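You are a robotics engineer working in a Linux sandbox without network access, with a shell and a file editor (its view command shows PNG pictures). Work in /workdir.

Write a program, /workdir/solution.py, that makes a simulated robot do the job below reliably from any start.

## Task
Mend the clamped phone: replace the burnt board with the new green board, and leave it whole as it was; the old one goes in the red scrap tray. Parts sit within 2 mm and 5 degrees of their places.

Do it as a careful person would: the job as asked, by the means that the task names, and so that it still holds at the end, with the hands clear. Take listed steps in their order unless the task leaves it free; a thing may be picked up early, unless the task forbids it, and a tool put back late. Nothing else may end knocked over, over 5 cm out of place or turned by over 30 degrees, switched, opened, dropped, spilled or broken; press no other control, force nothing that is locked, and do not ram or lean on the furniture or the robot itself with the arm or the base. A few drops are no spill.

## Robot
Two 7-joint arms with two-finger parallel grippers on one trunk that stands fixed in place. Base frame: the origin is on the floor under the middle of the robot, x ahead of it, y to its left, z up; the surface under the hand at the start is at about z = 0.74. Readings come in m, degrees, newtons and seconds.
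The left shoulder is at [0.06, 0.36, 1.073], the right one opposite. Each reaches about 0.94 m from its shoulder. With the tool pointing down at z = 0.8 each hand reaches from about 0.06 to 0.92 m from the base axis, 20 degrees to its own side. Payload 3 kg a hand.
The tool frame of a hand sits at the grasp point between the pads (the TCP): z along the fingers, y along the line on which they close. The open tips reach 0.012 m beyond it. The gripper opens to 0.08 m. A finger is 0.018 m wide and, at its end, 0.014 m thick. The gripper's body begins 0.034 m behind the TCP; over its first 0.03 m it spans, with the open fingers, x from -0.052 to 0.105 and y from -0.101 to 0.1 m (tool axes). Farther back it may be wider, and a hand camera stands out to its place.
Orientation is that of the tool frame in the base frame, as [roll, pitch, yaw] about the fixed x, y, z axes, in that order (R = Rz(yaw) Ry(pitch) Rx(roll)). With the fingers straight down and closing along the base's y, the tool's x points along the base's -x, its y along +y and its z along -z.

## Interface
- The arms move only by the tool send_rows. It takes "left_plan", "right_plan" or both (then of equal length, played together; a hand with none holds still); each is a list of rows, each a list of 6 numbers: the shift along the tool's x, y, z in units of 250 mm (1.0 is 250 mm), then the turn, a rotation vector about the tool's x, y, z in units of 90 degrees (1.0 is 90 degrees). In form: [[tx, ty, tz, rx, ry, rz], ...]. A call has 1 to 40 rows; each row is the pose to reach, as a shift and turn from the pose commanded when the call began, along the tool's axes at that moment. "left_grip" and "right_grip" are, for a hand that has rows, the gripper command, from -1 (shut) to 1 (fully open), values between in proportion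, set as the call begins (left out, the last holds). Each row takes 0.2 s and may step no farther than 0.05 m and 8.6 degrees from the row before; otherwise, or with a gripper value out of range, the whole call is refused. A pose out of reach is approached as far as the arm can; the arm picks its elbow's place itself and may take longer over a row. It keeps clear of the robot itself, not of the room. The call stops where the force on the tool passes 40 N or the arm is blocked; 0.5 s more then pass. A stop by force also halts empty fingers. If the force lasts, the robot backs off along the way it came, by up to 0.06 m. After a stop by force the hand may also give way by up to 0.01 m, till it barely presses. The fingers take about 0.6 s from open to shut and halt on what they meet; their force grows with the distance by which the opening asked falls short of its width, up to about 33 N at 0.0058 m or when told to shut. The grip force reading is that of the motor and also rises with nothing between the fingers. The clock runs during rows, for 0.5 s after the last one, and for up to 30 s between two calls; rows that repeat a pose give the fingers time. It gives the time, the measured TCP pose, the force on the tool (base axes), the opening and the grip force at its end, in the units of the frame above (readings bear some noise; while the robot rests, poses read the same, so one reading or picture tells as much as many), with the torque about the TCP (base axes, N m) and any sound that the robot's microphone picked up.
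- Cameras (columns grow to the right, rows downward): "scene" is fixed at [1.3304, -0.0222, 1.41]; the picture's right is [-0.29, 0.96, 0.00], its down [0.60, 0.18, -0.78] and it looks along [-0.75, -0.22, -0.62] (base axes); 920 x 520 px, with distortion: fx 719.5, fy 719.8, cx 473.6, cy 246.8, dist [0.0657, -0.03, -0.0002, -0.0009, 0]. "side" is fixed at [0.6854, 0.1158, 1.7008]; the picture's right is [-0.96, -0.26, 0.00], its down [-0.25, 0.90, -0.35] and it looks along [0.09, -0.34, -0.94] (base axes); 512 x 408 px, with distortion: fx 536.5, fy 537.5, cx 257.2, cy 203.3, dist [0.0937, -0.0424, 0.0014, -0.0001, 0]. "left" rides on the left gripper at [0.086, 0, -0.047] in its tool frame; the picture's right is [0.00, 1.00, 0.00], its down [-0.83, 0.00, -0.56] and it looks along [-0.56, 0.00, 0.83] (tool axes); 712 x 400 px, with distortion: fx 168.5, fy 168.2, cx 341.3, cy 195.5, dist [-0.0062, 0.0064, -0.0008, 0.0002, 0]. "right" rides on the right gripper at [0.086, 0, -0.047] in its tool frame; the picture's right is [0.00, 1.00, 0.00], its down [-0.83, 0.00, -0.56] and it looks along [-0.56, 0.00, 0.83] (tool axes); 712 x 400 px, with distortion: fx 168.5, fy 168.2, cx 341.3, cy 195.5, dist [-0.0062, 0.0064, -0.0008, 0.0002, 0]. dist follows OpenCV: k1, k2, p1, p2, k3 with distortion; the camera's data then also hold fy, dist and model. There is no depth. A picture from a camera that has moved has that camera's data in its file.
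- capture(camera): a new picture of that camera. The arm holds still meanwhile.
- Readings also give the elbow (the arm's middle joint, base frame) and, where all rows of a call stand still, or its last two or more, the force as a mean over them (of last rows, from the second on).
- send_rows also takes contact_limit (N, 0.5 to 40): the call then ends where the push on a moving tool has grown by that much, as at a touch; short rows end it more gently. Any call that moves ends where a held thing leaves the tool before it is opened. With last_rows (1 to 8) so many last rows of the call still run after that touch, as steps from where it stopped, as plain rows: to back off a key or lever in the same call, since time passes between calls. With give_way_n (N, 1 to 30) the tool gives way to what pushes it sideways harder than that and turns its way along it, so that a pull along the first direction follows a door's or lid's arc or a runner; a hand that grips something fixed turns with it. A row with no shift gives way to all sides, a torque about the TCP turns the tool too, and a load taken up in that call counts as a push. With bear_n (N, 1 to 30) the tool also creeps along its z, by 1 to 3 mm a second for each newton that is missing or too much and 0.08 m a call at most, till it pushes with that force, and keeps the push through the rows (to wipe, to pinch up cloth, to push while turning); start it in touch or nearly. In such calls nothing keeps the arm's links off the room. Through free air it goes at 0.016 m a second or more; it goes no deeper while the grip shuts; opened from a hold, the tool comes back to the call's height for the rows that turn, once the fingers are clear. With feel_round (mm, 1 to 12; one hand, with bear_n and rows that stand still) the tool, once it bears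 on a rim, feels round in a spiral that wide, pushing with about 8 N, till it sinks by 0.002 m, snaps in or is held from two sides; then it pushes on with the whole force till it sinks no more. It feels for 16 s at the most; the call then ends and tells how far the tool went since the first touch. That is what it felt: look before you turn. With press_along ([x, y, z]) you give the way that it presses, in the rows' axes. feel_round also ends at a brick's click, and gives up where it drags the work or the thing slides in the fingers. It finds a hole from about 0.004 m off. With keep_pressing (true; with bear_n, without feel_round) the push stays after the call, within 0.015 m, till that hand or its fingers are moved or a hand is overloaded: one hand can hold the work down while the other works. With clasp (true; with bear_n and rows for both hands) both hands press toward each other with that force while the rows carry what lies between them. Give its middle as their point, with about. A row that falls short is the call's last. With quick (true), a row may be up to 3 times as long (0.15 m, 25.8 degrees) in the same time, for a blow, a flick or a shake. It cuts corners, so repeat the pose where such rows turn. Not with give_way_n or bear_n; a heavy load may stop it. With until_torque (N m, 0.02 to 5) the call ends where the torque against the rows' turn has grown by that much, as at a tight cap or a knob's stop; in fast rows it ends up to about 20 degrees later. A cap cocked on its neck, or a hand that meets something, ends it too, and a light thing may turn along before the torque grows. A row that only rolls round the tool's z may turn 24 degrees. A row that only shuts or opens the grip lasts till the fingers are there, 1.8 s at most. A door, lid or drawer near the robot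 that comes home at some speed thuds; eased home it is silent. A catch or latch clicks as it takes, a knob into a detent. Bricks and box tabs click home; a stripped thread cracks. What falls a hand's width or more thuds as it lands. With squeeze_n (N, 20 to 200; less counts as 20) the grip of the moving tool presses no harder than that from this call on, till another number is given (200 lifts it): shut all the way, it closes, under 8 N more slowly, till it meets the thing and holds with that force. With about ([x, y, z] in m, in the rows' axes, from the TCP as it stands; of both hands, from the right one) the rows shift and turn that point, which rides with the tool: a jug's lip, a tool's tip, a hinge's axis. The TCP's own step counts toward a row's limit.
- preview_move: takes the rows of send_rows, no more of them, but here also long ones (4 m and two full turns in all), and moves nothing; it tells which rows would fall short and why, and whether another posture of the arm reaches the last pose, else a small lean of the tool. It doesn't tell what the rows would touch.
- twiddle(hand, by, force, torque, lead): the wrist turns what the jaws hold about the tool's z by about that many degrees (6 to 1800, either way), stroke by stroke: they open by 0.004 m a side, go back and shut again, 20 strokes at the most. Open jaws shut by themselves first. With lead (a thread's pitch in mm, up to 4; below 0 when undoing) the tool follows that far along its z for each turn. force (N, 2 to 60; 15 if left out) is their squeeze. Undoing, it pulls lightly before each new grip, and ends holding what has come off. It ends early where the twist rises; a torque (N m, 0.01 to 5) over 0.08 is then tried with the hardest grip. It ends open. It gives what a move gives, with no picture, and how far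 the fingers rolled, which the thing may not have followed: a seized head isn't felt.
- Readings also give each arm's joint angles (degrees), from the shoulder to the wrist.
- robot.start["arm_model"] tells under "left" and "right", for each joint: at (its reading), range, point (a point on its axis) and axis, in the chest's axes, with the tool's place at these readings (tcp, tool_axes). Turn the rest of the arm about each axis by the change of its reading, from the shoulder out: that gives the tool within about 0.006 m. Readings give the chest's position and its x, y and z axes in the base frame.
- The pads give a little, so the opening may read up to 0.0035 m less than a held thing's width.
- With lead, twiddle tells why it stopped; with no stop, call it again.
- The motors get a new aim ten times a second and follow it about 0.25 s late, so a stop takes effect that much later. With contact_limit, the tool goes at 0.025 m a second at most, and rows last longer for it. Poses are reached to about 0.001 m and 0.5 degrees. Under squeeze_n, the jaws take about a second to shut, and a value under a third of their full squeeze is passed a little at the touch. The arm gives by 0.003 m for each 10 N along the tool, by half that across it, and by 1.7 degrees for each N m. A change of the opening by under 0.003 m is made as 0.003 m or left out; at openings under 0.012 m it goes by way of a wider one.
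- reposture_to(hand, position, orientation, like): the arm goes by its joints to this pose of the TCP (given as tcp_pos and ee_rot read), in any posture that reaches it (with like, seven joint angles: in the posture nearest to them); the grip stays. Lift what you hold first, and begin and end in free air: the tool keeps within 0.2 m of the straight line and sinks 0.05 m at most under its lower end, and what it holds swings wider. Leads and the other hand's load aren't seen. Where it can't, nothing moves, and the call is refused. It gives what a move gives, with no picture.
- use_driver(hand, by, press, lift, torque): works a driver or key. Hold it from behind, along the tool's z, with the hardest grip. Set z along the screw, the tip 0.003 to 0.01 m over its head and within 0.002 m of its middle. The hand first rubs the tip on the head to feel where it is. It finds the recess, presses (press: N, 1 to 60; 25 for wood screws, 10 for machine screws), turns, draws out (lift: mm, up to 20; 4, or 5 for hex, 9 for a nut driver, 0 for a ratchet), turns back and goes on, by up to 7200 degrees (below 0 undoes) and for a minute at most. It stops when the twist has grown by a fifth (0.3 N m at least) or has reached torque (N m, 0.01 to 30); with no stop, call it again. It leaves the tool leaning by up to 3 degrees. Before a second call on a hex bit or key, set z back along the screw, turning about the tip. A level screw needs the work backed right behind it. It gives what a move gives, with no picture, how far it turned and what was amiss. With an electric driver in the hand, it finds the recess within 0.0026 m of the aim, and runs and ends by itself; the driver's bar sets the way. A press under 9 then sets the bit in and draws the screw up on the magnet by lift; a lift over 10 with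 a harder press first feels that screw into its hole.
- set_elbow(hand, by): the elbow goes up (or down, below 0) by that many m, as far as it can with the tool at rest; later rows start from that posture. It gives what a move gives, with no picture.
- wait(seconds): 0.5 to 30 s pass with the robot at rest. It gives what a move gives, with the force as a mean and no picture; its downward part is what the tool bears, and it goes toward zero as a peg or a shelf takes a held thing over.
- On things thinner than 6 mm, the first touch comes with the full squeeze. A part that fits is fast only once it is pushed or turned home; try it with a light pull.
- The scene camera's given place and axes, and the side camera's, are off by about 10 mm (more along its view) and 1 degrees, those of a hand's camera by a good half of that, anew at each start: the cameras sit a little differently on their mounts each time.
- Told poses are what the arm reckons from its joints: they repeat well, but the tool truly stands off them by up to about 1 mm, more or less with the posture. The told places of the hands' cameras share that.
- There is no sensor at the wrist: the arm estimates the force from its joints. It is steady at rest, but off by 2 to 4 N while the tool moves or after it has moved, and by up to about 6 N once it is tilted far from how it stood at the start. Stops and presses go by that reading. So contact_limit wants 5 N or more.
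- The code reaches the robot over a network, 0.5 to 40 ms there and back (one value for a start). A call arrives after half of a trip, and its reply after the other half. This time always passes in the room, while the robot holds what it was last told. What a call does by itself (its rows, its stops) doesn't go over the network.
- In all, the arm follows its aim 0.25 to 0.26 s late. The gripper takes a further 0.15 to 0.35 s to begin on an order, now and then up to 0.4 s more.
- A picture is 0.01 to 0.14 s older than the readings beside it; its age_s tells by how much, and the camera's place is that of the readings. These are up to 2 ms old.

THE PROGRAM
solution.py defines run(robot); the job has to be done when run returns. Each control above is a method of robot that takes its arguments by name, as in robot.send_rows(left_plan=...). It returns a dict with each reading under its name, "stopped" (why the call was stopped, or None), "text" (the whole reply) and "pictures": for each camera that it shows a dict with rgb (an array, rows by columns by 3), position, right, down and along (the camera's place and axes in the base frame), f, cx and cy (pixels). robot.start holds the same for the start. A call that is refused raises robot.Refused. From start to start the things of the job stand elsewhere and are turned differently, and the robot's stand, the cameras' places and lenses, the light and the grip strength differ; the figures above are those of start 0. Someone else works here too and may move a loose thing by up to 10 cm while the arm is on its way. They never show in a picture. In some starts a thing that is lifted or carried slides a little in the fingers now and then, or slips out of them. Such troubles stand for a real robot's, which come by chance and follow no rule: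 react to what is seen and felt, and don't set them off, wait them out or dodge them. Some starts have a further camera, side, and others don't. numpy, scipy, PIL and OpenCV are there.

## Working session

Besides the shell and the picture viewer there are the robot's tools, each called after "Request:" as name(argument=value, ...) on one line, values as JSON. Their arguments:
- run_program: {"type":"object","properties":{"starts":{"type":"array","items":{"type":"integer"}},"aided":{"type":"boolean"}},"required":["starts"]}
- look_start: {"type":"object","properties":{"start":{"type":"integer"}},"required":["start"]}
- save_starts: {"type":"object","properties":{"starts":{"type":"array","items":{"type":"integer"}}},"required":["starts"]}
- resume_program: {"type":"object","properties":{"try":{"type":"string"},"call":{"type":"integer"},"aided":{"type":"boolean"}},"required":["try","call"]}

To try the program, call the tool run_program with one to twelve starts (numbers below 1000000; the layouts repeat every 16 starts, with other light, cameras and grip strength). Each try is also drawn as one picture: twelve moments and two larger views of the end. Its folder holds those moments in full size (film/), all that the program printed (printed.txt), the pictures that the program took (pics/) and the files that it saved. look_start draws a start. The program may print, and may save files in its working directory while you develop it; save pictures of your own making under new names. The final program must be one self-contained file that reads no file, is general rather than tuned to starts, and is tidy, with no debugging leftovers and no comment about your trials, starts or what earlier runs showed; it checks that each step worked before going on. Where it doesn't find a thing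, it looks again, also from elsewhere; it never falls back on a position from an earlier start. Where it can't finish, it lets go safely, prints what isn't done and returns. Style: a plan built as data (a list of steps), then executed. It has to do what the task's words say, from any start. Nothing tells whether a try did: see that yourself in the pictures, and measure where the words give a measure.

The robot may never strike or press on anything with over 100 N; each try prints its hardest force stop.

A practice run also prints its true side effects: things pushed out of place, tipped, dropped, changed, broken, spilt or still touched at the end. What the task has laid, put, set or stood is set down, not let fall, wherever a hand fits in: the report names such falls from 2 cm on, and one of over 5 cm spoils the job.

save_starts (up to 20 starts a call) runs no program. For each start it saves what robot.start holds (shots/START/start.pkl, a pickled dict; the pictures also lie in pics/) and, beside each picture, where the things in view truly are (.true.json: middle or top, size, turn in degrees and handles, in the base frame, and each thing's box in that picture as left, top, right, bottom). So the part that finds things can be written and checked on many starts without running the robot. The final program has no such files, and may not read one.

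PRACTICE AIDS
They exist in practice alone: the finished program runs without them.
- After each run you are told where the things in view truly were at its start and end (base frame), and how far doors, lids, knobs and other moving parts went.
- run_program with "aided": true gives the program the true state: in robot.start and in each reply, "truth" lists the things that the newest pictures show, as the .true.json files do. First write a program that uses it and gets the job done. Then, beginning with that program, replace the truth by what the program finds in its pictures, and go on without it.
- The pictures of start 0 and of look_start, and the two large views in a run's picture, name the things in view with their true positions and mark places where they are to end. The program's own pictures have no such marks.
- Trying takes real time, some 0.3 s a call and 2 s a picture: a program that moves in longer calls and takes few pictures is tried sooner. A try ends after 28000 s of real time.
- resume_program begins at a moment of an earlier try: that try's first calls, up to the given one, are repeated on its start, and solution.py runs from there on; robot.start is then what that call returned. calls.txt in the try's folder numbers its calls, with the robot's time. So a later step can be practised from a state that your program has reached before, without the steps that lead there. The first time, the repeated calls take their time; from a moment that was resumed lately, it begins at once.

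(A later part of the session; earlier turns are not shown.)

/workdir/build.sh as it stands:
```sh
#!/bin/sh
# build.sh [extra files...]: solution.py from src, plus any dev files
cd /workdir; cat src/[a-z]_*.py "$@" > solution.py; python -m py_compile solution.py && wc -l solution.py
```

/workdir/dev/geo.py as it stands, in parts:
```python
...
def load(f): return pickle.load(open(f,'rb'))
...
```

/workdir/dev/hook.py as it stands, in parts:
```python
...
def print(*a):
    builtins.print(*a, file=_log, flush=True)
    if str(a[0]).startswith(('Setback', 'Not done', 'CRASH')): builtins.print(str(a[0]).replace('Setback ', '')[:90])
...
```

Request:
run_program(starts=[42,43,44,45,46,47,48,49,50,51])

```text
start 42: the program ran to its end; ended at 371 s after 245 calls; force stops 0; side effects: none; picture: runs/026_start42/film.png
truly, at the start (base frame, m): new green board middle [0.714, -0.203, 0.758], turned -180.0 degrees; small screen middle [0.836, -0.231, 0.787], turned -180.0 degrees; keypad middle [0.836, -0.175, 0.789], turned -180.0 degrees; rear shell middle [0.836, -0.203, 0.781], turned -180.0 degrees; front cover middle [0.836, -0.203, 0.785], turned -180.0 degrees; scrap top [0.631, -0.203, 0.752], turned -180.0 degrees; red scrap tray middle [0.631, -0.203, 0.757], turned -180.0 degrees; repair leaflet middle [0.87, -0.483, 0.873], turned 180.0 degrees; phone vice middle [0.836, -0.203, 0.762], turned -180.0 degrees
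truly, at the end (base frame, m): new green board middle [0.836, -0.202, 0.784], turned -180.0 degrees; small screen middle [0.836, -0.231, 0.787], turned -179.0 degrees; keypad middle [0.836, -0.175, 0.789], turned 180.0 degrees; rear shell middle [0.836, -0.203, 0.781], turned -180.0 degrees; front cover middle [0.836, -0.203, 0.785], turned 180.0 degrees; burnt board middle [0.631, -0.201, 0.754], turned 180.0 degrees; scrap top [0.631, -0.203, 0.752], turned -180.0 degrees; red scrap tray middle [0.631, -0.203, 0.757], turned -180.0 degrees
Done: find the phone, the new board and the tray
Done: take the cover off
Done: take the keypad out
Done: take the screen out
Done: put the burnt board in the scrap tray
Done: fit the new board
Done: fit the screen
Done: fit the keypad
Done: put the cover on
Done: press the cover home
Done: take the hand away

start 43: the program ran to its end; ended at 300 s after 220 calls; force stops 0; side effects: none; picture: runs/026_start43/film.png
truly, at the start (base frame, m): new green board middle [0.714, -0.203, 0.758], turned -180.0 degrees; small screen middle [0.836, -0.231, 0.787], turned -180.0 degrees; keypad middle [0.836, -0.175, 0.789], turned -180.0 degrees; rear shell middle [0.836, -0.203, 0.781], turned -180.0 degrees; front cover middle [0.836, -0.203, 0.785], turned -180.0 degrees; scrap top [0.631, -0.203, 0.752], turned -180.0 degrees; red scrap tray middle [0.631, -0.203, 0.757], turned -180.0 degrees
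truly, at the end (base frame, m): new green board middle [0.836, -0.202, 0.784], turned 180.0 degrees; small screen middle [0.836, -0.23, 0.787], turned 180.0 degrees; keypad middle [0.836, -0.175, 0.789], turned 180.0 degrees; rear shell middle [0.836, -0.203, 0.781], turned -180.0 degrees; front cover middle [0.836, -0.203, 0.785], turned -180.0 degrees; burnt board middle [0.631, -0.2, 0.754], turned 180.0 degrees; scrap top [0.631, -0.203, 0.752], turned -180.0 degrees; red scrap tray middle [0.631, -0.203, 0.757], turned -180.0 degrees
Done: find the phone, the new board and the tray
Done: take the cover off
Done: take the keypad out
Done: take the screen out
Done: put the burnt board in the scrap tray
Done: fit the new board
Done: fit the screen
Done: fit the keypad
Done: put the cover on
Done: press the cover home
Done: take the hand away

start 44: the program ran to its end; ended at 308 s after 221 calls; force stops 0; side effects: none; picture: runs/026_start44/film.png
truly, at the start (base frame, m): new green board middle [0.714, -0.203, 0.758], turned -180.0 degrees; small screen middle [0.836, -0.231, 0.787], turned -180.0 degrees; keypad middle [0.836, -0.175, 0.789], turned -180.0 degrees; rear shell middle [0.836, -0.203, 0.781], turned -180.0 degrees; front cover middle [0.836, -0.203, 0.785], turned -180.0 degrees; scrap top [0.631, -0.203, 0.752], turned -180.0 degrees; red scrap tray middle [0.631, -0.203, 0.757], turned -180.0 degrees; repair leaflet middle [0.836, -0.479, 0.873], turned -180.0 degrees; phone vice middle [0.836, -0.203, 0.762], turned -180.0 degrees
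truly, at the end (base frame, m): new green board middle [0.837, -0.202, 0.784], turned -180.0 degrees; small screen middle [0.836, -0.23, 0.787], turned -180.0 degrees; keypad middle [0.836, -0.175, 0.789], turned 180.0 degrees; rear shell middle [0.836, -0.203, 0.781], turned -180.0 degrees; front cover middle [0.836, -0.203, 0.785], turned 180.0 degrees; burnt board middle [0.631, -0.201, 0.754], turned 180.0 degrees; scrap top [0.631, -0.203, 0.752], turned -180.0 degrees; red scrap tray middle [0.631, -0.203, 0.757], turned -180.0 degrees
Done: find the phone, the new board and the tray
Done: take the cover off
Done: take the keypad out
Done: take the screen out
Done: put the burnt board in the scrap tray
Done: fit the new board
Done: fit the screen
Done: fit the keypad
Done: put the cover on
Done: press the cover home
Done: take the hand away

start 45: the program ran to its end; ended at 294 s after 212 calls; force stops 0; side effects: none; picture: runs/026_start45/film.png
truly, at the start (base frame, m): new green board middle [0.714, -0.203, 0.758], turned -180.0 degrees; small screen middle [0.836, -0.231, 0.787], turned -180.0 degrees; keypad middle [0.836, -0.175, 0.789], turned -180.0 degrees; rear shell middle [0.836, -0.203, 0.781], turned -180.0 degrees; front cover middle [0.836, -0.203, 0.785], turned -180.0 degrees; scrap top [0.631, -0.203, 0.752], turned -180.0 degrees; red scrap tray middle [0.631, -0.203, 0.757], turned -180.0 degrees; repair leaflet middle [0.836, -0.479, 0.873], turned -180.0 degrees
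truly, at the end (base frame, m): new green board middle [0.836, -0.203, 0.784], turned -180.0 degrees; small screen middle [0.836, -0.23, 0.787], turned -180.0 degrees; keypad middle [0.836, -0.175, 0.789], turned -180.0 degrees; rear shell middle [0.836, -0.203, 0.781], turned -180.0 degrees; front cover middle [0.836, -0.203, 0.785], turned -180.0 degrees; burnt board middle [0.631, -0.202, 0.754], turned -180.0 degrees; scrap top [0.631, -0.203, 0.752], turned -180.0 degrees; red scrap tray middle [0.631, -0.203, 0.757], turned -180.0 degrees
Done: find the phone, the new board and the tray
Done: take the cover off
Done: take the keypad out
Done: take the screen out
Done: put the burnt board in the scrap tray
Done: fit the new board
Done: fit the screen
Done: fit the keypad
Done: put the cover on
Done: press the cover home
Done: take the hand away

start 46: the program ran to its end; ended at 345 s after 247 calls; force stops 0; side effects: none; picture: runs/026_start46/film.png
truly, at the start (base frame, m): new green board middle [0.714, -0.203, 0.758], turned 180.0 degrees; small screen middle [0.836, -0.231, 0.787], turned -180.0 degrees; keypad middle [0.836, -0.176, 0.789], turned 180.0 degrees; rear shell middle [0.836, -0.203, 0.781], turned -180.0 degrees; front cover middle [0.836, -0.203, 0.785], turned -180.0 degrees; scrap top [0.631, -0.203, 0.752], turned 180.0 degrees; repair leaflet middle [0.836, -0.48, 0.873], turned 180.0 degrees; red scrap tray middle [0.631, -0.203, 0.757], turned 180.0 degrees
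truly, at the end (base frame, m): new green board middle [0.836, -0.203, 0.784], turned 180.0 degrees; small screen middle [0.836, -0.231, 0.787], turned -180.0 degrees; keypad middle [0.836, -0.176, 0.789], turned 180.0 degrees; rear shell middle [0.836, -0.203, 0.781], turned 180.0 degrees; front cover middle [0.836, -0.203, 0.785], turned -180.0 degrees; burnt board middle [0.631, -0.201, 0.754], turned -179.0 degrees; scrap top [0.631, -0.203, 0.752], turned -180.0 degrees; red scrap tray middle [0.631, -0.203, 0.757], turned -180.0 degrees
Done: find the phone, the new board and the tray
Done: take the cover off
Setback (take the keypad out): the arm stopped: stopped in row 3 (right hand): the held thing left the tool; the commanded pose is now the measured one
Done: take the keypad out
Done: take the screen out
Done: put the burnt board in the scrap tray
Done: fit the new board
Done: fit the screen
Done: fit the keypad
Done: put the cover on
Done: press the cover home
Done: take the hand away

start 47: the program ran to its end; ended at 321 s after 225 calls; force stops 0; side effects: none; picture: runs/026_start47/film.png
truly, at the start (base frame, m): new green board middle [0.714, -0.203, 0.758], turned 180.0 degrees; small screen middle [0.836, -0.231, 0.787], turned -180.0 degrees; keypad middle [0.836, -0.176, 0.789], turned 180.0 degrees; rear shell middle [0.836, -0.203, 0.781], turned -180.0 degrees; front cover middle [0.836, -0.203, 0.785], turned -180.0 degrees; scrap top [0.631, -0.203, 0.752], turned 180.0 degrees; red scrap tray middle [0.631, -0.203, 0.757], turned 180.0 degrees; repair leaflet middle [0.836, -0.48, 0.873], turned 180.0 degrees
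truly, at the end (base frame, m): new green board middle [0.836, -0.203, 0.784], turned -180.0 degrees; small screen middle [0.836, -0.231, 0.787], turned -180.0 degrees; keypad middle [0.835, -0.175, 0.789], turned -180.0 degrees; rear shell middle [0.836, -0.203, 0.781], turned -180.0 degrees; front cover middle [0.836, -0.203, 0.785], turned -180.0 degrees; burnt board middle [0.631, -0.201, 0.754], turned -180.0 degrees; scrap top [0.631, -0.203, 0.752], turned -180.0 degrees; red scrap tray middle [0.631, -0.203, 0.757], turned -180.0 degrees
Done: find the phone, the new board and the tray
Done: take the cover off
Done: take the keypad out
Done: take the screen out
Done: put the burnt board in the scrap tray
Setback (fit the new board): the arm stopped: stopped in row 4 (right hand): the held thing left the tool; the commanded pose is now the measured one
Done: fit the new board
Done: fit the screen
Done: fit the keypad
Done: put the cover on
Done: press the cover home
Done: take the hand away

start 48: the program ran to its end; ended at 308 s after 224 calls; force stops 0; side effects: none; picture: runs/026_start48/film.png
truly, at the start (base frame, m): new green board middle [0.714, -0.203, 0.758], turned -180.0 degrees; small screen middle [0.836, -0.231, 0.787], turned -180.0 degrees; keypad middle [0.836, -0.175, 0.789], turned -180.0 degrees; rear shell middle [0.836, -0.203, 0.781], turned -180.0 degrees; front cover middle [0.836, -0.203, 0.785], turned -180.0 degrees; scrap top [0.631, -0.203, 0.752], turned -180.0 degrees; red scrap tray middle [0.631, -0.203, 0.757], turned -180.0 degrees
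truly, at the end (base frame, m): new green board middle [0.836, -0.203, 0.784], turned -180.0 degrees; small screen middle [0.836, -0.23, 0.787], turned -180.0 degrees; keypad middle [0.836, -0.175, 0.789], turned -180.0 degrees; rear shell middle [0.836, -0.203, 0.781], turned -180.0 degrees; front cover middle [0.836, -0.203, 0.785], turned -180.0 degrees; burnt board middle [0.63, -0.201, 0.754], turned -179.0 degrees; scrap top [0.631, -0.203, 0.752], turned -180.0 degrees; red scrap tray middle [0.631, -0.203, 0.757], turned -180.0 degrees
Done: find the phone, the new board and the tray
Done: take the cover off
Done: take the keypad out
Done: take the screen out
Done: put the burnt board in the scrap tray
Done: fit the new board
Done: fit the screen
Done: fit the keypad
Done: put the cover on
Done: press the cover home
Done: take the hand away

start 49: the program ran to its end; ended at 351 s after 251 calls; force stops 0; side effects: none; picture: runs/026_start49/film.png
truly, at the start (base frame, m): new green board middle [0.714, -0.203, 0.758], turned -180.0 degrees; small screen middle [0.836, -0.231, 0.787], turned -180.0 degrees; keypad middle [0.836, -0.175, 0.789], turned -180.0 degrees; rear shell middle [0.836, -0.203, 0.781], turned -180.0 degrees; front cover middle [0.836, -0.203, 0.785], turned -180.0 degrees; scrap top [0.631, -0.203, 0.752], turned -180.0 degrees; red scrap tray middle [0.631, -0.203, 0.757], turned -180.0 degrees
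truly, at the end (base frame, m): new green board middle [0.836, -0.202, 0.784], turned -180.0 degrees; small screen middle [0.836, -0.231, 0.787], turned -180.0 degrees; keypad middle [0.836, -0.175, 0.789], turned -180.0 degrees; rear shell middle [0.836, -0.203, 0.781], turned -180.0 degrees; front cover middle [0.836, -0.203, 0.785], turned 180.0 degrees; burnt board middle [0.631, -0.201, 0.754], turned 180.0 degrees; scrap top [0.631, -0.203, 0.752], turned -180.0 degrees; red scrap tray middle [0.631, -0.203, 0.757], turned -180.0 degrees
Done: find the phone, the new board and the tray
Done: take the cover off
Setback (take the keypad out): the arm stopped: out of reach
Done: take the keypad out
Done: take the screen out
Done: put the burnt board in the scrap tray
Done: fit the new board
Done: fit the screen
Setback (fit the keypad): the arm stopped: stopped in row 3 (right hand): the held thing left the tool; the commanded pose is now the measured one
Done: fit the keypad
Done: put the cover on
Done: press the cover home
Done: take the hand away

start 50: the program ran to its end; ended at 293 s after 215 calls; force stops 0; side effects: none; picture: runs/026_start50/film.png
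truly, at the start (base frame, m): new green board middle [0.714, -0.203, 0.758], turned 180.0 degrees; small screen middle [0.836, -0.231, 0.787], turned -180.0 degrees; keypad middle [0.836, -0.176, 0.789], turned 180.0 degrees; rear shell middle [0.836, -0.203, 0.781], turned -180.0 degrees; front cover middle [0.836, -0.203, 0.785], turned -180.0 degrees; scrap top [0.631, -0.203, 0.752], turned 180.0 degrees; repair leaflet middle [0.824, -0.477, 0.873], turned -180.0 degrees; red scrap tray middle [0.631, -0.203, 0.757], turned 180.0 degrees
truly, at the end (base frame, m): new green board middle [0.836, -0.203, 0.784], turned 180.0 degrees; small screen middle [0.836, -0.23, 0.787], turned 180.0 degrees; keypad middle [0.836, -0.175, 0.789], turned 180.0 degrees; rear shell middle [0.836, -0.203, 0.781], turned 180.0 degrees; front cover middle [0.836, -0.203, 0.785], turned 180.0 degrees; burnt board middle [0.631, -0.201, 0.754], turned -179.0 degrees; scrap top [0.631, -0.203, 0.752], turned 180.0 degrees; red scrap tray middle [0.631, -0.203, 0.757], turned 180.0 degrees
Done: find the phone, the new board and the tray
Done: take the cover off
Done: take the keypad out
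Done: take the screen out
Done: put the burnt board in the scrap tray
Done: fit the new board
Done: fit the screen
Done: fit the keypad
Done: put the cover on
Done: press the cover home
Done: take the hand away

start 51: the program ran to its end; ended at 408 s after 273 calls; force stops 0; side effects: none; picture: runs/026_start51/film.png
truly, at the start (base frame, m): new green board middle [0.714, -0.203, 0.758], turned -180.0 degrees; small screen middle [0.836, -0.231, 0.787], turned -180.0 degrees; keypad middle [0.836, -0.175, 0.789], turned -180.0 degrees; rear shell middle [0.836, -0.203, 0.781], turned -180.0 degrees; front cover middle [0.836, -0.203, 0.785], turned -180.0 degrees; scrap top [0.631, -0.203, 0.752], turned -180.0 degrees; repair leaflet middle [0.828, -0.484, 0.873], turned -180.0 degrees; red scrap tray middle [0.631, -0.203, 0.757], turned -180.0 degrees
truly, at the end (base frame, m): new green board middle [0.836, -0.202, 0.784], turned -180.0 degrees; small screen middle [0.836, -0.231, 0.787], turned -180.0 degrees; keypad middle [0.836, -0.176, 0.789], turned -180.0 degrees; rear shell middle [0.836, -0.203, 0.781], turned -180.0 degrees; front cover middle [0.836, -0.202, 0.785], turned -179.0 degrees; burnt board middle [0.631, -0.202, 0.754], turned 180.0 degrees; scrap top [0.631, -0.203, 0.752], turned -180.0 degrees; red scrap tray middle [0.631, -0.203, 0.757], turned -180.0 degrees
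Done: find the phone, the new board and the tray
Done: take the cover off
Done: take the keypad out
Done: take the screen out
Done: put the burnt board in the scrap tray
Done: fit the new board
Done: fit the screen
Setback (fit the keypad): the arm stopped: stopped in row 15 (right hand): the held thing left the tool; the commanded pose is now the measured one
Setback (fit the keypad): the arm stopped: stopped in row 9 (right hand): the held thing left the tool; the commanded pose is now the measured one
Done: fit the keypad
Done: put the cover on
Done: press the cover home
Done: take the hand away
```

```bash
cd /workdir && cp solution.py old/solution_v2.py && ls runs/026_start49 runs/026_start49/pics | head -30; sed -n 45,85p runs/026_start49/calls.txt | cut -c1-200
```

```text
runs/026_start49:
calls.txt
film
film.png
pics
printed.txt
solution.py

runs/026_start49/pics:
000_left.json
000_left.png
000_right.json
000_right.png
000_scene.json
000_scene.png
000_side.json
000_side.png
001_scene.json
001_scene.png
005_right.json
005_right.png
007_right.json
007_right.png
010_right.json
010_right.png
012_right.json
012_right.png
015_right.json
015_right.png
024_right.json
45 72.8 s send_rows
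46 74.3 s send_rows
47 75.4 s send_rows
48 76.9 s send_rows
49 76.9 s capture
50 81.5 s send_rows
51 81.5 s capture
52 81.7 s preview_move
53 83.5 s send_rows
54 83.5 s capture
55 86.3 s send_rows
56 88.2 s send_rows
57 89.5 s send_rows
58 90.8 s send_rows
59 93.1 s send_rows
60 93.1 s capture
61 93.3 s preview_move
62 95.0 s send_rows
63 95.0 s capture
64 96.3 s send_rows
65 97.6 s send_rows
66 99.6 s send_rows
67 101.5 s send_rows
68 102.6 s send_rows
69 104.0 s send_rows
70 104.0 s capture
71 104.0 s preview_move
72 107.5 s send_rows
73 107.5 s capture
74 108.9 s send_rows
75 111.2 s send_rows
76 112.1 s send_rows
77 113.5 s send_rows
78 115.0 s send_rows
79 116.1 s send_rows
80 117.6 s send_rows
81 117.6 s capture
82 121.6 s send_rows
83 121.7 s capture
84 121.8 s preview_move
85 123.9 s send_rows
```

```bash
cd /workdir && ./build.sh dev/hook.py
```

```text
1641 solution.py
```

Request:
run_program(starts=[49,42], aided=true)

```text
start 49: the program ran to its end; ended at 289 s after 215 calls; force stops 0; side effects: none; picture: runs/027_start49/film.png
truly, at the start (base frame, m): new green board middle [0.714, -0.203, 0.758], turned -180.0 degrees; small screen middle [0.836, -0.231, 0.787], turned -180.0 degrees; keypad middle [0.836, -0.175, 0.789], turned -180.0 degrees; rear shell middle [0.836, -0.203, 0.781], turned -180.0 degrees; front cover middle [0.836, -0.203, 0.785], turned -180.0 degrees; scrap top [0.631, -0.203, 0.752], turned -180.0 degrees; red scrap tray middle [0.631, -0.203, 0.757], turned -180.0 degrees
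truly, at the end (base frame, m): new green board middle [0.836, -0.203, 0.784], turned -180.0 degrees; small screen middle [0.836, -0.231, 0.787], turned -180.0 degrees; keypad middle [0.836, -0.175, 0.789], turned -180.0 degrees; rear shell middle [0.836, -0.203, 0.781], turned -180.0 degrees; front cover middle [0.836, -0.203, 0.785], turned -180.0 degrees; burnt board middle [0.631, -0.201, 0.754], turned -180.0 degrees; scrap top [0.631, -0.203, 0.752], turned -180.0 degrees; red scrap tray middle [0.631, -0.203, 0.757], turned -180.0 degrees

start 42: the program ran to its end; ended at 423 s after 277 calls; force stops 0; side effects: none; picture: runs/027_start42/film.png
truly, at the start (base frame, m): new green board middle [0.714, -0.203, 0.758], turned -180.0 degrees; small screen middle [0.836, -0.231, 0.787], turned -180.0 degrees; keypad middle [0.836, -0.175, 0.789], turned -180.0 degrees; rear shell middle [0.836, -0.203, 0.781], turned -180.0 degrees; front cover middle [0.836, -0.203, 0.785], turned -180.0 degrees; scrap top [0.631, -0.203, 0.752], turned -180.0 degrees; red scrap tray middle [0.631, -0.203, 0.757], turned -180.0 degrees; repair leaflet middle [0.87, -0.483, 0.873], turned 180.0 degrees; phone vice middle [0.836, -0.203, 0.762], turned -180.0 degrees
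truly, at the end (base frame, m): new green board middle [0.836, -0.203, 0.784], turned -180.0 degrees; small screen middle [0.836, -0.23, 0.787], turned -180.0 degrees; keypad middle [0.836, -0.175, 0.789], turned 180.0 degrees; rear shell middle [0.836, -0.203, 0.781], turned -180.0 degrees; front cover middle [0.836, -0.203, 0.785], turned 180.0 degrees; burnt board middle [0.631, -0.201, 0.754], turned 179.0 degrees; scrap top [0.631, -0.203, 0.752], turned -180.0 degrees; red scrap tray middle [0.631, -0.203, 0.757], turned -180.0 degrees
(fit the keypad): the keypad has moved
(fit the keypad): the arm stopped: stopped in row 3 (right hand): the held thing left the
```

```bash
cd /workdir && awk '/Done: take the cover off/,/Done: take the keypad out/' runs/027_start49/log.txt | cut -c1-200; echo; awk '/Done: fit the screen/,/Done: fit the keypad/' runs/027_start42/log.txt | grep -v -E "play|preview|  vice" | cut -c1-220
```

```text
Done: take the cover off
    play r 20 to [829.8 -206.5 840.5 h90.0 t180.0] e 0.5 0.1 0.1 0.0 0.1 -0.1 F [-0.6  0.5 -0.7] w 0.0601  
  look v013 call 51 t 83.8 [829.9 -206.0 840.4 h90.1 t179.9]
  vice [836.1 -202.3 748.2 h90.0 t0.0]
   measure keypad 1 [836.3 -174.9 785.3 h90.0 t0.0] 0.88 m 0.51 seat -0.2 -0.2 -0.2 0.0 -0.0 -0.1 TRUE [0.836, -0.175, 0.789] foot [0.785, 0.792] h90 t0
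 GRASP keypad Grasp(way=0, x=0, higher=0, pitch=0, room=7)
    play r 6 to [836.3 -174.9 811.8 h90.0 t180.0] e 0.4 0.9 0.1 0.0 0.1 -0.1 F [-1.4 -0.5  0.4] w 0.0601  
  look v014 call 54 t 85.7 [837.2 -174.5 811.7 h90.1 t179.9]
   measure keypad 1 [836.3 -174.9 785.0 h90.0 t0.0] 0.76 m 0.28 seat -0.1 -0.3 -0.5 0.0 -0.0 -0.1 TRUE [0.836, -0.175, 0.789] foot [0.785, 0.792] h90 t0
   measure keypad 2 [836.3 -175.0 785.0 h90.0 t0.0] 0.81 m 0.38 seat -0.3 -0.3 -0.5 0.0 -0.0 -0.1 TRUE [0.836, -0.175, 0.789] foot [0.785, 0.792] h90 t0
    play r 3 to [836.3 -175.0 806.3 h90.0 t180.0] e 0.0 0.5 0.1 0.0 0.1 -0.1 F [-1.  -0.1 -0.3] w 0.0601  
    play r 4 to [836.3 -175.0 798.3 h90.0 t180.0] e 0.5 0.2 0.3 0.0 0.1 -0.1 F [-0.5  0.1  1.5] w 0.0601  
    play r 1 to [836.3 -175.0 798.3 h90.0 t180.0] e 0.5 0.1 0.5 0.1 0.1 -0.1 F [-0.5 -0.2  1.7] w 0.0449  
    play r 7 to [836.3 -175.0 810.3 h90.0 t180.0] e 0.4 0.2 0.3 0.0 0.1 -0.1 F [-1.2 -0.8 -1.2] w 0.0449  
    play r 3 to [836.4 -174.9 815.7 h90.0 t180.0] e 0.0 -0.2 0.4 0.1 0.1 -0.1 F [-0.3  0.4 -0.2] w 0.0449  
    play r 4 to [836.4 -174.9 815.7 h90.0 t180.0] e 0.0 -0.2 0.3 0.1 0.1 -0.1 F [-0.2  0.3 -0.2] w 0.0449  
  look v015 call 61 t 94.2 [836.2 -174.9 815.4 h90.1 t179.9]
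  in_hand keypad 0.6 -0.1 -0.4 -0.1 -0.5 -0.0 0.76 [836.3 -174.8 802.7 h89.9 t0.5] TRUE [0.836, -0.175, 0.806] foot [0.803, 0.81] h90 t0
 SET_DOWN
    play r 15 to [675.9 -21.9 792.6 h90.2 t179.9] e 1.0 0.3 -0.3 0.2 -0.2 0.1 F [ 0.  -0.6 -0.3] w 0.0449  
  look v016 call 64 t 97.8 [676.2 -20.9 792.9 h90.1 t179.7]
  in_hand keypad 0.1 -0.1 -0.6 -0.0 -0.6 0.0 0.8 [676.3 -21.3 780.0 h90.0 t0.5] TRUE [0.676, -0.022, 0.784] foot [0.78, 0.787] h90 t0
    play r 4 to [675.9 -21.9 772.6 h90.2 t179.9] e -0.3 0.3 0.5 -0.1 0.0 0.1 F [-0.9  1.   0.2] w 0.0449  
    play r 9 to [675.9 -21.9 750.6 h90.2 t179.9] e 0.7 0.5 -1.8 -0.1 0.0 0.1 F [-0.8 -0.7  4.8] w 0.0449  
    play r 2 to [675.9 -21.9 752.4 h90.2 t179.9] e -0.2 -0.1 0.1 -0.1 0.0 0.1 F [-0.8  0.1  1. ] w 0.0449  
    play r 1 to [675.9 -21.9 752.4 h90.2 t179.9] e 0.3 0.3 0.1 -0.1 0.0 0.1 F [-0.8  0.   0.3] w 0.0538  
    play r 5 to [675.9 -21.9 768.4 h90.2 t179.9] e -0.2 0.3 0.2 -0.1 0.0 0.1 F [-1.3  0.2 -0.2] w 0.0538  
    play r 3 to [676.0 -21.9 790.6 h90.2 t179.9] e 0.0 0.1 0.5 -0.1 0.0 0.1 F [ 0.3 -0.4 -1. ] w 0.0538  
    play r 6 to [676.0 -52.4 795.2 h90.0 t180.0] e 0.4 -0.3 0.3 0.0 0.1 -0.1 F [-0.1  0.3 -0.5] w 0.0538  
  look v017 call 72 t 108.1 [675.7 -52.0 794.9 h90.1 t179.9]
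   measure keypad 1 [676.5 -21.5 739.6 h90.0 t0.0] 0.86 m 0.51  TRUE [0.676, -0.022, 0.743] foot [0.74, 0.747] h90 t0
Done: take the keypad out

Done: fit the screen
  look v040 call 165 t 225.4 [676.0 -51.3 795.4 h89.9 t179.9]
   measure keypad 1 [676.0 -21.5 739.9 h90.4 t2.3] 0.85 m 0.49  TRUE [0.676, -0.022, 0.743] foot [0.74, 0.747] h91 t0
  look v041 call 167 t 229.7 [706.4 -21.9 794.7 h179.9 t179.9]
   measure keypad 2 [676.1 -21.5 740.4 h90.6 t0.0] 0.85 m 0.56  TRUE [0.676, -0.022, 0.743] foot [0.74, 0.747] h91 t0
 GRASP keypad Grasp(way=0, x=0, higher=0, pitch=0, room=7)
  look v042 call 170 t 234.5 [676.2 -21.5 785.6 h90.5 t179.9]
   measure keypad 1 [691.8 -21.4 739.5 h89.9 t9.3] 0.09 m 0.0  TRUE [0.735, -0.019, 0.743] foot [0.74, 0.747] h90 t0
Setback (fit the keypad): the keypad has moved
 REGROUP
  look v043 call 175 t 240.0 [675.8 -51.1 795.0 h90.1 t179.9]
   measure keypad 1 [692.3 -21.4 739.5 h89.1 t11.3] 0.08 m 0.0  TRUE [0.735, -0.019, 0.743] foot [0.74, 0.747] h90 t0
  look v044 call 177 t 244.2 [706.5 -21.1 795.0 h179.7 t179.6]
   measure keypad 2 [692.3 -21.2 739.4 h88.8 t11.4] 0.07 m 0.0  TRUE [0.735, -0.019, 0.743] foot [0.74, 0.747] h90 t0
 SEEK
  look v045 call 179 t 248.9 [676.0 -21.5 867.7 h89.8 t179.8]
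  look v046 call 181 t 253.3 [676.6 -20.8 868.4 h179.8 t179.9]
  hunt keypad [734.5 -18.8 739.7 h89.4 t0.0] 0.55 [798.3 -146.9 758.6 h169.8 t165.6] 0.25 [798.4 -147.0 758.5 h-10.4 t165.6] 0.22 TRUE [0.735, -0.019, 0.743] foot [0.74, 0.747] h90 t0
  look v047 call 183 t 264.5 [734.5 -39.2 809.2 h90.1 t179.7]
  look v048 call 185 t 268.7 [754.6 -18.5 809.5 h179.8 t179.7]
   measure keypad 2 [735.1 -18.3 740.4 h89.6 t0.0] 0.87 m 0.61  TRUE [0.735, -0.019, 0.743] foot [0.74, 0.747] h90 t0
  hunt keypad [735.1 -18.3 740.4 h89.6 t0.0] 0.61 [734.7 -47.2 740.1 h-90.9 t0.0] 0.05 [734.8 -42.1 741.5 h89.5 t9.4] 0.05 TRUE [0.735, -0.019, 0.743] foot [0.74, 0.747] h90 t0
  look v049 call 187 t 275.6 [835.1 -261.1 840.2 h89.8 t179.9]
   measure screen 1 [835.5 -230.6 785.0 h90.1 t0.0] 0.97 m 0.83 seat 0.1 0.1 -0.3 -0.0 -0.0 0.2 TRUE [0.835, -0.23, 0.787] foot [0.785, 0.789] h90 t0
  look v050 call 189 t 279.2 [734.8 -48.0 795.1 h89.8 t179.9]
   measure keypad 1 [734.8 -18.4 739.8 h89.5 t2.9] 0.86 m 0.46  TRUE [0.735, -0.019, 0.743] foot [0.74, 0.747] h90 t0
  look v051 call 191 t 283.7 [764.6 -18.1 795.2 h179.9 t179.8]
   measure keypad 2 [734.9 -18.3 740.4 h89.5 t0.0] 0.85 m 0.56  TRUE [0.735, -0.019, 0.743] foot [0.74, 0.747] h90 t0
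 GRASP keypad Grasp(way=0, x=0, higher=0, pitch=0, room=7)
  look v052 call 194 t 288.7 [735.0 -18.3 785.6 h89.6 t179.9]
   measure keypad 1 [734.8 -19.2 739.4 h89.6 t0.0] 0.85 m 0.44  TRUE [0.735, -0.019, 0.743] foot [0.74, 0.747] h90 t0
   measure keypad 2 [734.9 -18.3 740.3 h89.5 t0.0] 0.84 m 0.52  TRUE [0.735, -0.019, 0.743] foot [0.74, 0.747] h90 t0
Setback (fit the keypad): the arm stopped: stopped in row 3 (right hand): the held thing left the tool; the commanded pose is now the measured one
 REGROUP
 SEEK
  look v053 call 205 t 303.3 [734.8 -17.9 867.8 h89.6 t180.0]
  look v054 call 207 t 307.7 [735.3 -17.7 867.6 h179.9 t180.0]
  hunt keypad [733.2 -18.0 739.8 h89.8 t0.0] 0.60 [850.2 -140.6 765.7 h-37.6 t147.6] 0.26 [864.9 -149.0 760.5 h166.6 t161.9] 0.21 TRUE [0.734, -0.018, 0.743] foot [0.74, 0.747] h90 t0
  look v055 call 209 t 318.9 [733.3 -38.0 809.4 h90.0 t179.9]
  look v056 call 211 t 323.1 [753.2 -17.9 810.0 h179.9 t179.9]
   measure keypad 2 [733.3 -17.9 740.5 h89.8 t0.0] 0.85 m 0.59  TRUE [0.734, -0.018, 0.743] foot [0.74, 0.747] h90 t0
  hunt keypad [733.3 -17.9 740.5 h89.8 t0.0] 0.59 [733.3 -40.4 739.9 h90.1 t3.6] 0.08 [726.1 -29.8 749.3 h88.2 t174.3] 0.03 TRUE [0.734, -0.018, 0.743] foot [0.74, 0.747] h90 t0
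  look v057 call 213 t 329.9 [835.6 -260.7 840.2 h89.8 t179.8]
   measure screen 1 [835.4 -230.7 784.6 h90.0 t0.0] 0.96 m 0.82 seat -0.4 0.1 -0.7 -0.0 -0.0 0.1 TRUE [0.835, -0.23, 0.787] foot [0.785, 0.789] h90 t0
  look v058 call 215 t 333.7 [733.4 -48.4 794.6 h89.9 t179.8]
   measure keypad 1 [733.4 -17.9 739.8 h89.8 t2.5] 0.85 m 0.48  TRUE [0.734, -0.018, 0.743] foot [0.74, 0.747] h90 t0
  look v059 call 217 t 337.9 [762.9 -18.3 795.4 h179.9 t180.0]
   measure keypad 2 [733.5 -17.8 740.5 h89.9 t0.0] 0.84 m 0.54  TRUE [0.734, -0.018, 0.743] foot [0.74, 0.747] h90 t0
 GRASP keypad Grasp(way=0, x=0, higher=0, pitch=0, room=7)
  look v060 call 220 t 343.0 [733.9 -18.1 785.5 h89.9 t179.9]
   measure keypad 1 [733.2 -18.2 739.8 h89.9 t0.0] 0.81 m 0.44  TRUE [0.734, -0.018, 0.743] foot [0.74, 0.747] h90 t0
   measure keypad 2 [733.3 -17.8 740.4 h89.9 t0.0] 0.81 m 0.48  TRUE [0.734, -0.018, 0.743] foot [0.74, 0.747] h90 t0
  look v061 call 228 t 353.0 [733.1 -17.6 792.4 h89.9 t179.9]
  in_hand keypad -0.0 -0.2 0.2 0.0 -1.2 0.0 0.81 [733.3 -17.7 780.2 h89.9 t1.2] TRUE [0.733, -0.018, 0.783] foot [0.78, 0.787] h90 t0
  look v062 call 230 t 356.2 [835.4 -174.9 816.3 h89.9 t179.9]
  in_hand keypad 0.0 0.1 0.1 0.1 -1.2 0.0 0.79 [835.3 -174.9 803.9 h89.9 t1.2] TRUE [0.835, -0.175, 0.807] foot [0.804, 0.81] h90 t0
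 INSERT
  look v063 call 237 t 364.4 [829.8 -206.2 838.9 h89.9 t179.9]
   measure keypad 1 [835.5 -174.8 785.2 h89.6 t2.4] 0.89 m 0.49 seat 0.2 0.1 -0.2 0.3 -2.4 -0.2 TRUE [0.835, -0.175, 0.789] foot [0.785, 0.792] h90 t0
  look v064 call 239 t 368.7 [825.1 -184.2 839.0 h179.7 t179.8]
   measure keypad 2 [835.5 -174.9 785.4 h89.6 t0.0] 0.85 m 0.55 seat 0.1 0.1 0.0 -0.0 -0.0 -0.3 TRUE [0.835, -0.175, 0.789] foot [0.785, 0.792] h90 t0
Done: fit the keypad
```

```bash
cd /workdir && ls runs/026_start49/pics | grep png | sed -n 12,30p; python - <<'EOF'
import cv2,numpy as np
ims=[cv2.imread(f'/workdir/runs/026_start49/pics/{n:03d}_right.png') for n in (51,54,60,63)]
print([i is not None for i in ims])
EOF
```

```text
026_right.png
029_right.png
032_right.png
046_right.png
050_right.png
059_right.png
062_right.png
065_right.png
072_right.png
076_right.png
084_right.png
088_right.png
097_right.png
100_right.png
103_right.png
111_right.png
114_right.png
123_right.png
126_right.png
[False, False, False, False][ WARN:0@0.007] global loadsave.cpp:275 findDecoder imread_('/workdir/runs/026_start49/pics/051_right.png'): can't open/read file: check file path/integrity
[ WARN:0@0.007] global loadsave.cpp:275 findDecoder imread_('/workdir/runs/026_start49/pics/054_right.png'): can't open/read file: check file path/integrity
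[ WARN:0@0.007] global loadsave.cpp:275 findDecoder imread_('/workdir/runs/026_start49/pics/060_right.png'): can't open/read file: check file path/integrity
[ WARN:0@0.007] global loadsave.cpp:275 findDecoder imread_('/workdir/runs/026_start49/pics/063_right.png'): can't open/read file: check file path/integrity
```

```bash
cd /workdir && python - <<'EOF'
import json,glob,cv2,numpy as np
ims=[]
for n in (50,59,62,65,72,76):
    j=json.load(open(f'runs/026_start49/pics/{n:03d}_right.json')); print(n,np.round(j['position'],4),np.round(j['along'],3))
    im=cv2.imread(f'runs/026_start49/pics/{n:03d}_right.png')[40:400,130:580].copy(); cv2.putText(im,str(n),(5,15),0,.5,(0,255,255)); ims.append(im)
cv2.imwrite('v.png',np.vstack([np.hstack(ims[:3]),np.hstack(ims[3:])]))
EOF
```

```text
50 [0.617  0.1639 0.8415] [-0.    -0.562 -0.827]
59 [0.6167 0.1333 0.8425] [-0.    -0.561 -0.828]
62 [ 0.8299 -0.121   0.8882] [-0.    -0.562 -0.828]
65 [ 0.8375 -0.0888  0.8594] [ 0.    -0.562 -0.828]
72 [ 0.8298 -0.1209  0.8873] [ 0.002 -0.56  -0.828]
76 [ 0.8357 -0.0897  0.8586] [ 0.002 -0.56  -0.828]
```

View /workdir/v.png

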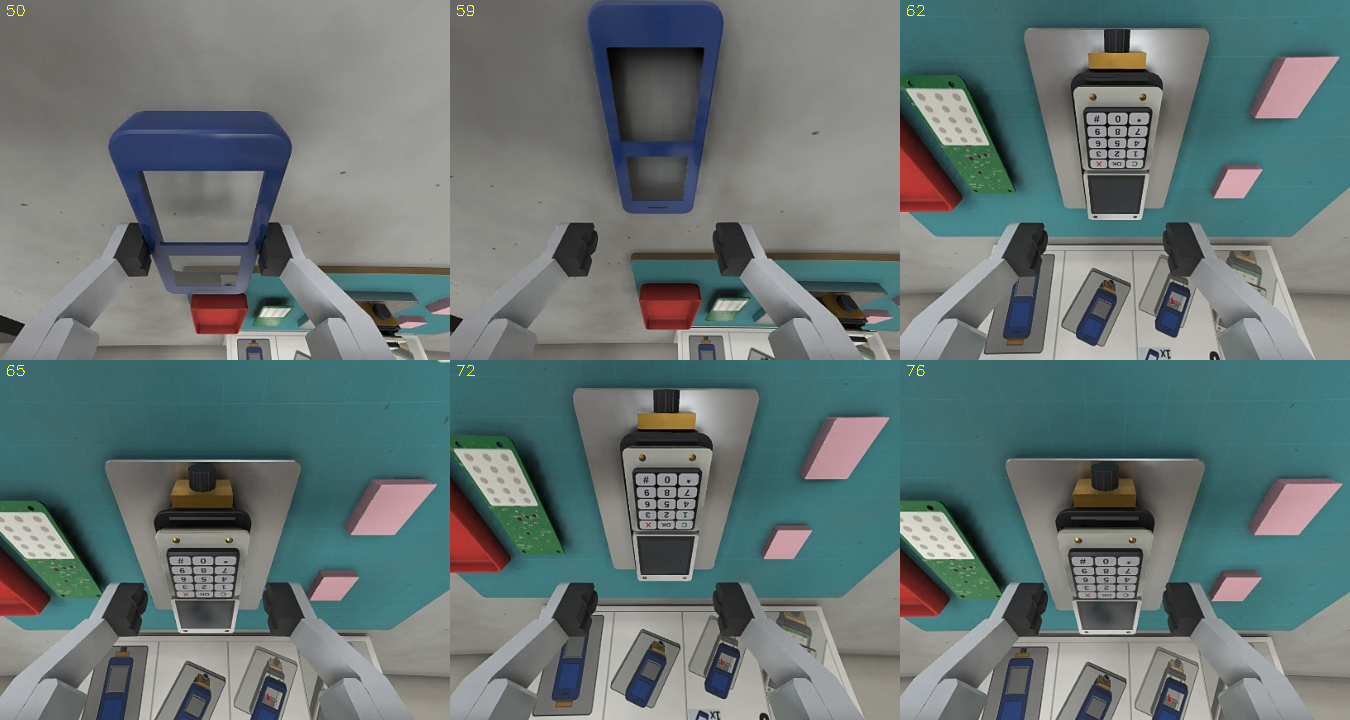

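```bash
cd /workdir && grep -h "out of reach" runs/*/log.txt runs/*/printed.txt 2>/dev/null | cut -c1-330 | head -30
```

```text
SHORT ['time: 13.9', 'right hand out of reach, approached as far as the arm can: row 5 (row 5: the arm is stretched; short by 0.01 m and 6.0 degrees)', "right joints allow a turn about the tool's z of: [50.0, -270.0]"]
SHORT ['time: 14.9', 'right hand out of reach, approached as far as the arm can: row 1 (row 1: the arm is stretched; short by 0.01 m and 5.0 degrees)', "right joints allow a turn about the tool's z of: [50.0, -270.0]"]
SHORT ['time: 15.9', 'right hand out of reach, approached as far as the arm can: row 1 (row 1: the arm is stretched; short by 0.004 m and 3.0 degrees)', "right joints allow a turn about the tool's z of: [50.0, -270.0]"]
SHORT ['time: 16.9', 'right hand out of reach, approached as far as the arm can: row 1 (row 1: the arm is stretched; short by 0.004 m and 3.0 degrees)', "right joints allow a turn about the tool's z of: [60.0, -270.0]"]
SHORT ['time: 62.2', 'right hand out of reach, approached as far as the arm can: row 7 (row 7: the arm would meet the other arm; short by 0.019 m and 0.0 degrees)', "right joints allow a turn about the tool's z of: [0.0, -360.0]"]
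SHORT ['time: 62.9', 'right hand out of reach, approached as far as the arm can: row 1 (row 1: the arm would meet the other arm; short by 0.027 m and 0.0 degrees)', "right joints allow a turn about the tool's z of: [0.0, -360.0]"]
SHORT ['time: 63.6', 'right hand out of reach, approached as far as the arm can: row 1 (row 1: the arm would meet the other arm; short by 0.024 m and 0.0 degrees)', "right joints allow a turn about the tool's z of: [0.0, -360.0]"]
SHORT ['time: 65.4', 'right hand out of reach, approached as far as the arm can: row 1 (row 1: the arm would meet the other arm; short by 0.018 m and 0.0 degrees)', "right joints allow a turn about the tool's z of: [0.0, -360.0]"]
SHORT ['time: 72.3', 'right hand out of reach, approached as far as the arm can: row 5 (row 5: the arm would meet the other arm; short by 0.024 m and 0.0 degrees)', "right joints allow a turn about the tool's z of: [0.0, -350.0]"]
SHORT ['time: 76.9', 'right hand out of reach, approached as far as the arm can: row 5 (row 5: the arm is stretched; short by 0.006 m and 5.0 degrees)', "right joints allow a turn about the tool's z of: [50.0, -280.0]"]
SHORT ['time: 77.7', 'right hand out of reach, approached as far as the arm can: row 1 (row 1: the arm is stretched; short by 0.005 m and 3.0 degrees)', "right joints allow a turn about the tool's z of: [50.0, -280.0]"]
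SHORT ['time: 199.1', 'right hand out of reach, approached as far as the arm can: row 5 (row 5: the arm is stretched; short by 0.008 m and 6.0 degrees)', "right joints allow a turn about the tool's z of: [50.0, -280.0]"]
SHORT ['time: 199.9', 'right hand out of reach, approached as far as the arm can: row 1 (row 1: the arm is stretched; short by 0.005 m and 3.0 degrees)', "right joints allow a turn about the tool's z of: [50.0, -280.0]"]
Setback (take the keypad out): the arm stopped: out of reach
```

```bash
cd /workdir && cat > solution.py <<'EOF'
import numpy as np
def run(robot):
    r=robot.wait(seconds=0.5); print(r['right_tcp_pos'],r['right_ee_rot'],r['right_joint angles'],r['right_elbow'])
    for d in range(0,16,2):
        for dz in (0,0.015):
            t=robot.preview_move(right_plan=[[0,d/250,dz/.25,0,0,0]])['text']; print(d,dz,t[:140].replace('\n',' '))
    for k in range(7):
        r=robot.send_rows(right_plan=[[0,2/250,0,0,0,0]]*3); print(r['right_tcp_pos'],r['right_ee_rot'],r['right_joint angles'],[l for l in r['text'].split('\n') if 'reach' in l])
EOF
```

```text
(no output)
```

Request:
resume_program(try="026_start49", call=54)

```text
start 49: the program ran to its end; ended at 94 s after 24 calls; force stops 0; side effects: none; picture: runs/028_start49/film.png
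truly, at the start (base frame, m): new green board middle [0.714, -0.203, 0.758], turned -180.0 degrees; small screen middle [0.836, -0.231, 0.787], turned -180.0 degrees; keypad middle [0.836, -0.175, 0.789], turned -180.0 degrees; rear shell middle [0.836, -0.203, 0.781], turned -180.0 degrees; front cover middle [0.836, -0.203, 0.785], turned -180.0 degrees; scrap top [0.631, -0.203, 0.752], turned -180.0 degrees; red scrap tray middle [0.631, -0.203, 0.757], turned -180.0 degrees
truly, at the end (base frame, m): new green board middle [0.714, -0.203, 0.758], turned -180.0 degrees; small screen middle [0.836, -0.231, 0.787], turned 180.0 degrees; keypad middle [0.836, -0.175, 0.789], turned -180.0 degrees; rear shell middle [0.836, -0.203, 0.781], turned -180.0 degrees; front cover middle [0.617, 0.077, 0.747], turned -180.0 degrees; burnt board middle [0.836, -0.203, 0.784], turned -180.0 degrees; scrap top [0.631, -0.203, 0.752], turned -180.0 degrees; phone vice middle [0.836, -0.203, 0.762], turned -180.0 degrees; repair job board middle [0.836, -0.213, 0.748], turned -180.0 degrees; red scrap tray middle [0.631, -0.203, 0.757], turned -180.0 degrees; repair leaflet middle [0.865, -0.482, 0.873], turned 180.0 degrees
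[0.837, -0.1749, 0.8119] [-180.0, 0.0, 90.0] [22.6, 73.3, -22.2, 41.4, 22.9, 68.3, 97.0] [0.3719, -0.2639, 1.091]
0 0 every row is in reach
0 0.015 every row is in reach
2 0 every row is in reach
2 0.015 every row is in reach
4 0 every row is in reach
4 0.015 every row is in reach
6 0 every row is in reach
6 0.015 every row is in reach
8 0 every row is in reach
8 0.015 every row is in reach
10 0 every row is in reach
10 0.015 right hand would fall short: row 1 (row 1: the arm is stretched; short by 0.006 m and 0.0 degrees; no clear posture reaches the last pose fr
12 0 right hand would fall short: row 1 (row 1: the arm is stretched; short by 0.005 m and 0.0 degrees; no clear posture reaches the last pose fr
12 0.015 right hand would fall short: row 1 (row 1: the arm is stretched; short by 0.009 m and 0.0 degrees; no clear posture reaches the last pose fr
14 0 right hand would fall short: row 1 (row 1: the arm is stretched; short by 0.007 m and 0.0 degrees; no clear posture reaches the last pose fr
14 0.015 right hand would fall short: row 1 (row 1: the arm is stretched; short by 0.01 m and 0.0 degrees; no clear posture reaches the last pose fro
[0.8385, -0.1749, 0.812] [-180.0, 0.0, 90.0] [22.1, 74.2, -22.1, 39.6, 22.8, 69.1, 97.2] []
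[0.8403, -0.175, 0.8117] [-180.0, 0.0, 90.0] [21.5, 75.5, -22.0, 37.0, 22.6, 70.1, 97.6] []
[0.8418, -0.1752, 0.8117] [-180.0, 0.0, 90.0] [20.7, 77.2, -21.8, 33.7, 22.4, 71.5, 98.1] []
[0.8438, -0.176, 0.8123] [179.9, 0.0, 90.0] [17.8, 82.6, -19.8, 22.6, 20.2, 76.0, 100.0] []
[0.8438, -0.1752, 0.8121] [-180.0, 0.0, 90.0] [17.1, 80.3, -14.2, 26.4, 14.6, 74.0, 100.5] []
[0.8448, -0.1753, 0.8124] [179.7, -0.1, 90.0] [16.9, 80.1, -13.3, 26.6, 13.7, 73.7, 100.6] []
[0.8448, -0.1754, 0.8123] [179.7, -0.1, 90.0] [16.8, 80.2, -13.3, 26.6, 13.7, 73.7, 100.6] ['right hand out of reach, approached as far as the arm can: row 1 (row 1: the arm is stretched; short by 0.004 m and 0.0 degrees)']
```

```bash
cd /workdir && cat > solution.py <<'EOF'
def run(robot):
    print(robot.start['text'][:900])
EOF
```

```text
(no output)
```

Request:
resume_program(try="026_start49", call=55)

```text
start 49: the program ran to its end; ended at 86 s after 0 calls; force stops 0; side effects: none; picture: runs/029_start49/film.png
truly, at the start (base frame, m): new green board middle [0.714, -0.203, 0.758], turned -180.0 degrees; small screen middle [0.836, -0.231, 0.787], turned -180.0 degrees; keypad middle [0.836, -0.175, 0.789], turned -180.0 degrees; rear shell middle [0.836, -0.203, 0.781], turned -180.0 degrees; front cover middle [0.836, -0.203, 0.785], turned -180.0 degrees; scrap top [0.631, -0.203, 0.752], turned -180.0 degrees; red scrap tray middle [0.631, -0.203, 0.757], turned -180.0 degrees
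truly, at the end (base frame, m): new green board middle [0.714, -0.203, 0.758], turned -180.0 degrees; small screen middle [0.836, -0.231, 0.787], turned 180.0 degrees; keypad middle [0.836, -0.175, 0.789], turned -180.0 degrees; rear shell middle [0.836, -0.203, 0.781], turned -180.0 degrees; front cover middle [0.617, 0.077, 0.747], turned -180.0 degrees; burnt board middle [0.836, -0.203, 0.784], turned -180.0 degrees; scrap top [0.631, -0.203, 0.752], turned -180.0 degrees; phone vice middle [0.836, -0.203, 0.762], turned -180.0 degrees; repair job board middle [0.836, -0.213, 0.748], turned -180.0 degrees; red scrap tray middle [0.631, -0.203, 0.757], turned -180.0 degrees; repair leaflet middle [0.865, -0.482, 0.873], turned 180.0 degrees
time: 86.3
left_tcp_pos: [0.4103, 0.3597, 1.01]
left_ee_rot: [180.0, 0.0, -179.9]
left_contact_force: [1.1, 1.7, 0.2]
left_torque: [-0.19, 0.15, 0.0]
left_gripper_width: 0.08
left_finger_force: 0.0
left_joint angles: [14.4, -31.9, -14.7, 158.6, -9.7, 52.9, 7.8]
left_elbow: [-0.0311, 0.4051, 1.383]
right_tcp_pos: [0.8368, -0.1772, 0.8108]
right_ee_rot: [179.8, 0.1, 59.3]
right_contact_force: [-0.5, -0.4, -1.2]
right_torque: [0.02, 0.02, 0.04]
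right_gripper_width: 0.0601
right_finger_force: 0.1
right_joint angles: [35.7, 88.8, -74.5, 38.9, 76.9, 81.2, 118.7]
right_elbow: [0.3631, -0.24, 1.057]
right hand out of reach, approached as far as the arm can: row 6 (row 6: joint 7 at its end (1 is at the shoulder); short by 0.001 m and 5.0 degrees)
right joints allow a turn about the tool's z of: [0.0, -330.0]
chest position: [0.0001, 0.0, 1.073]
chest axes: [[1.0, 0.0, 0.0], [0.0, 1.0, 0.0], [0.0
```

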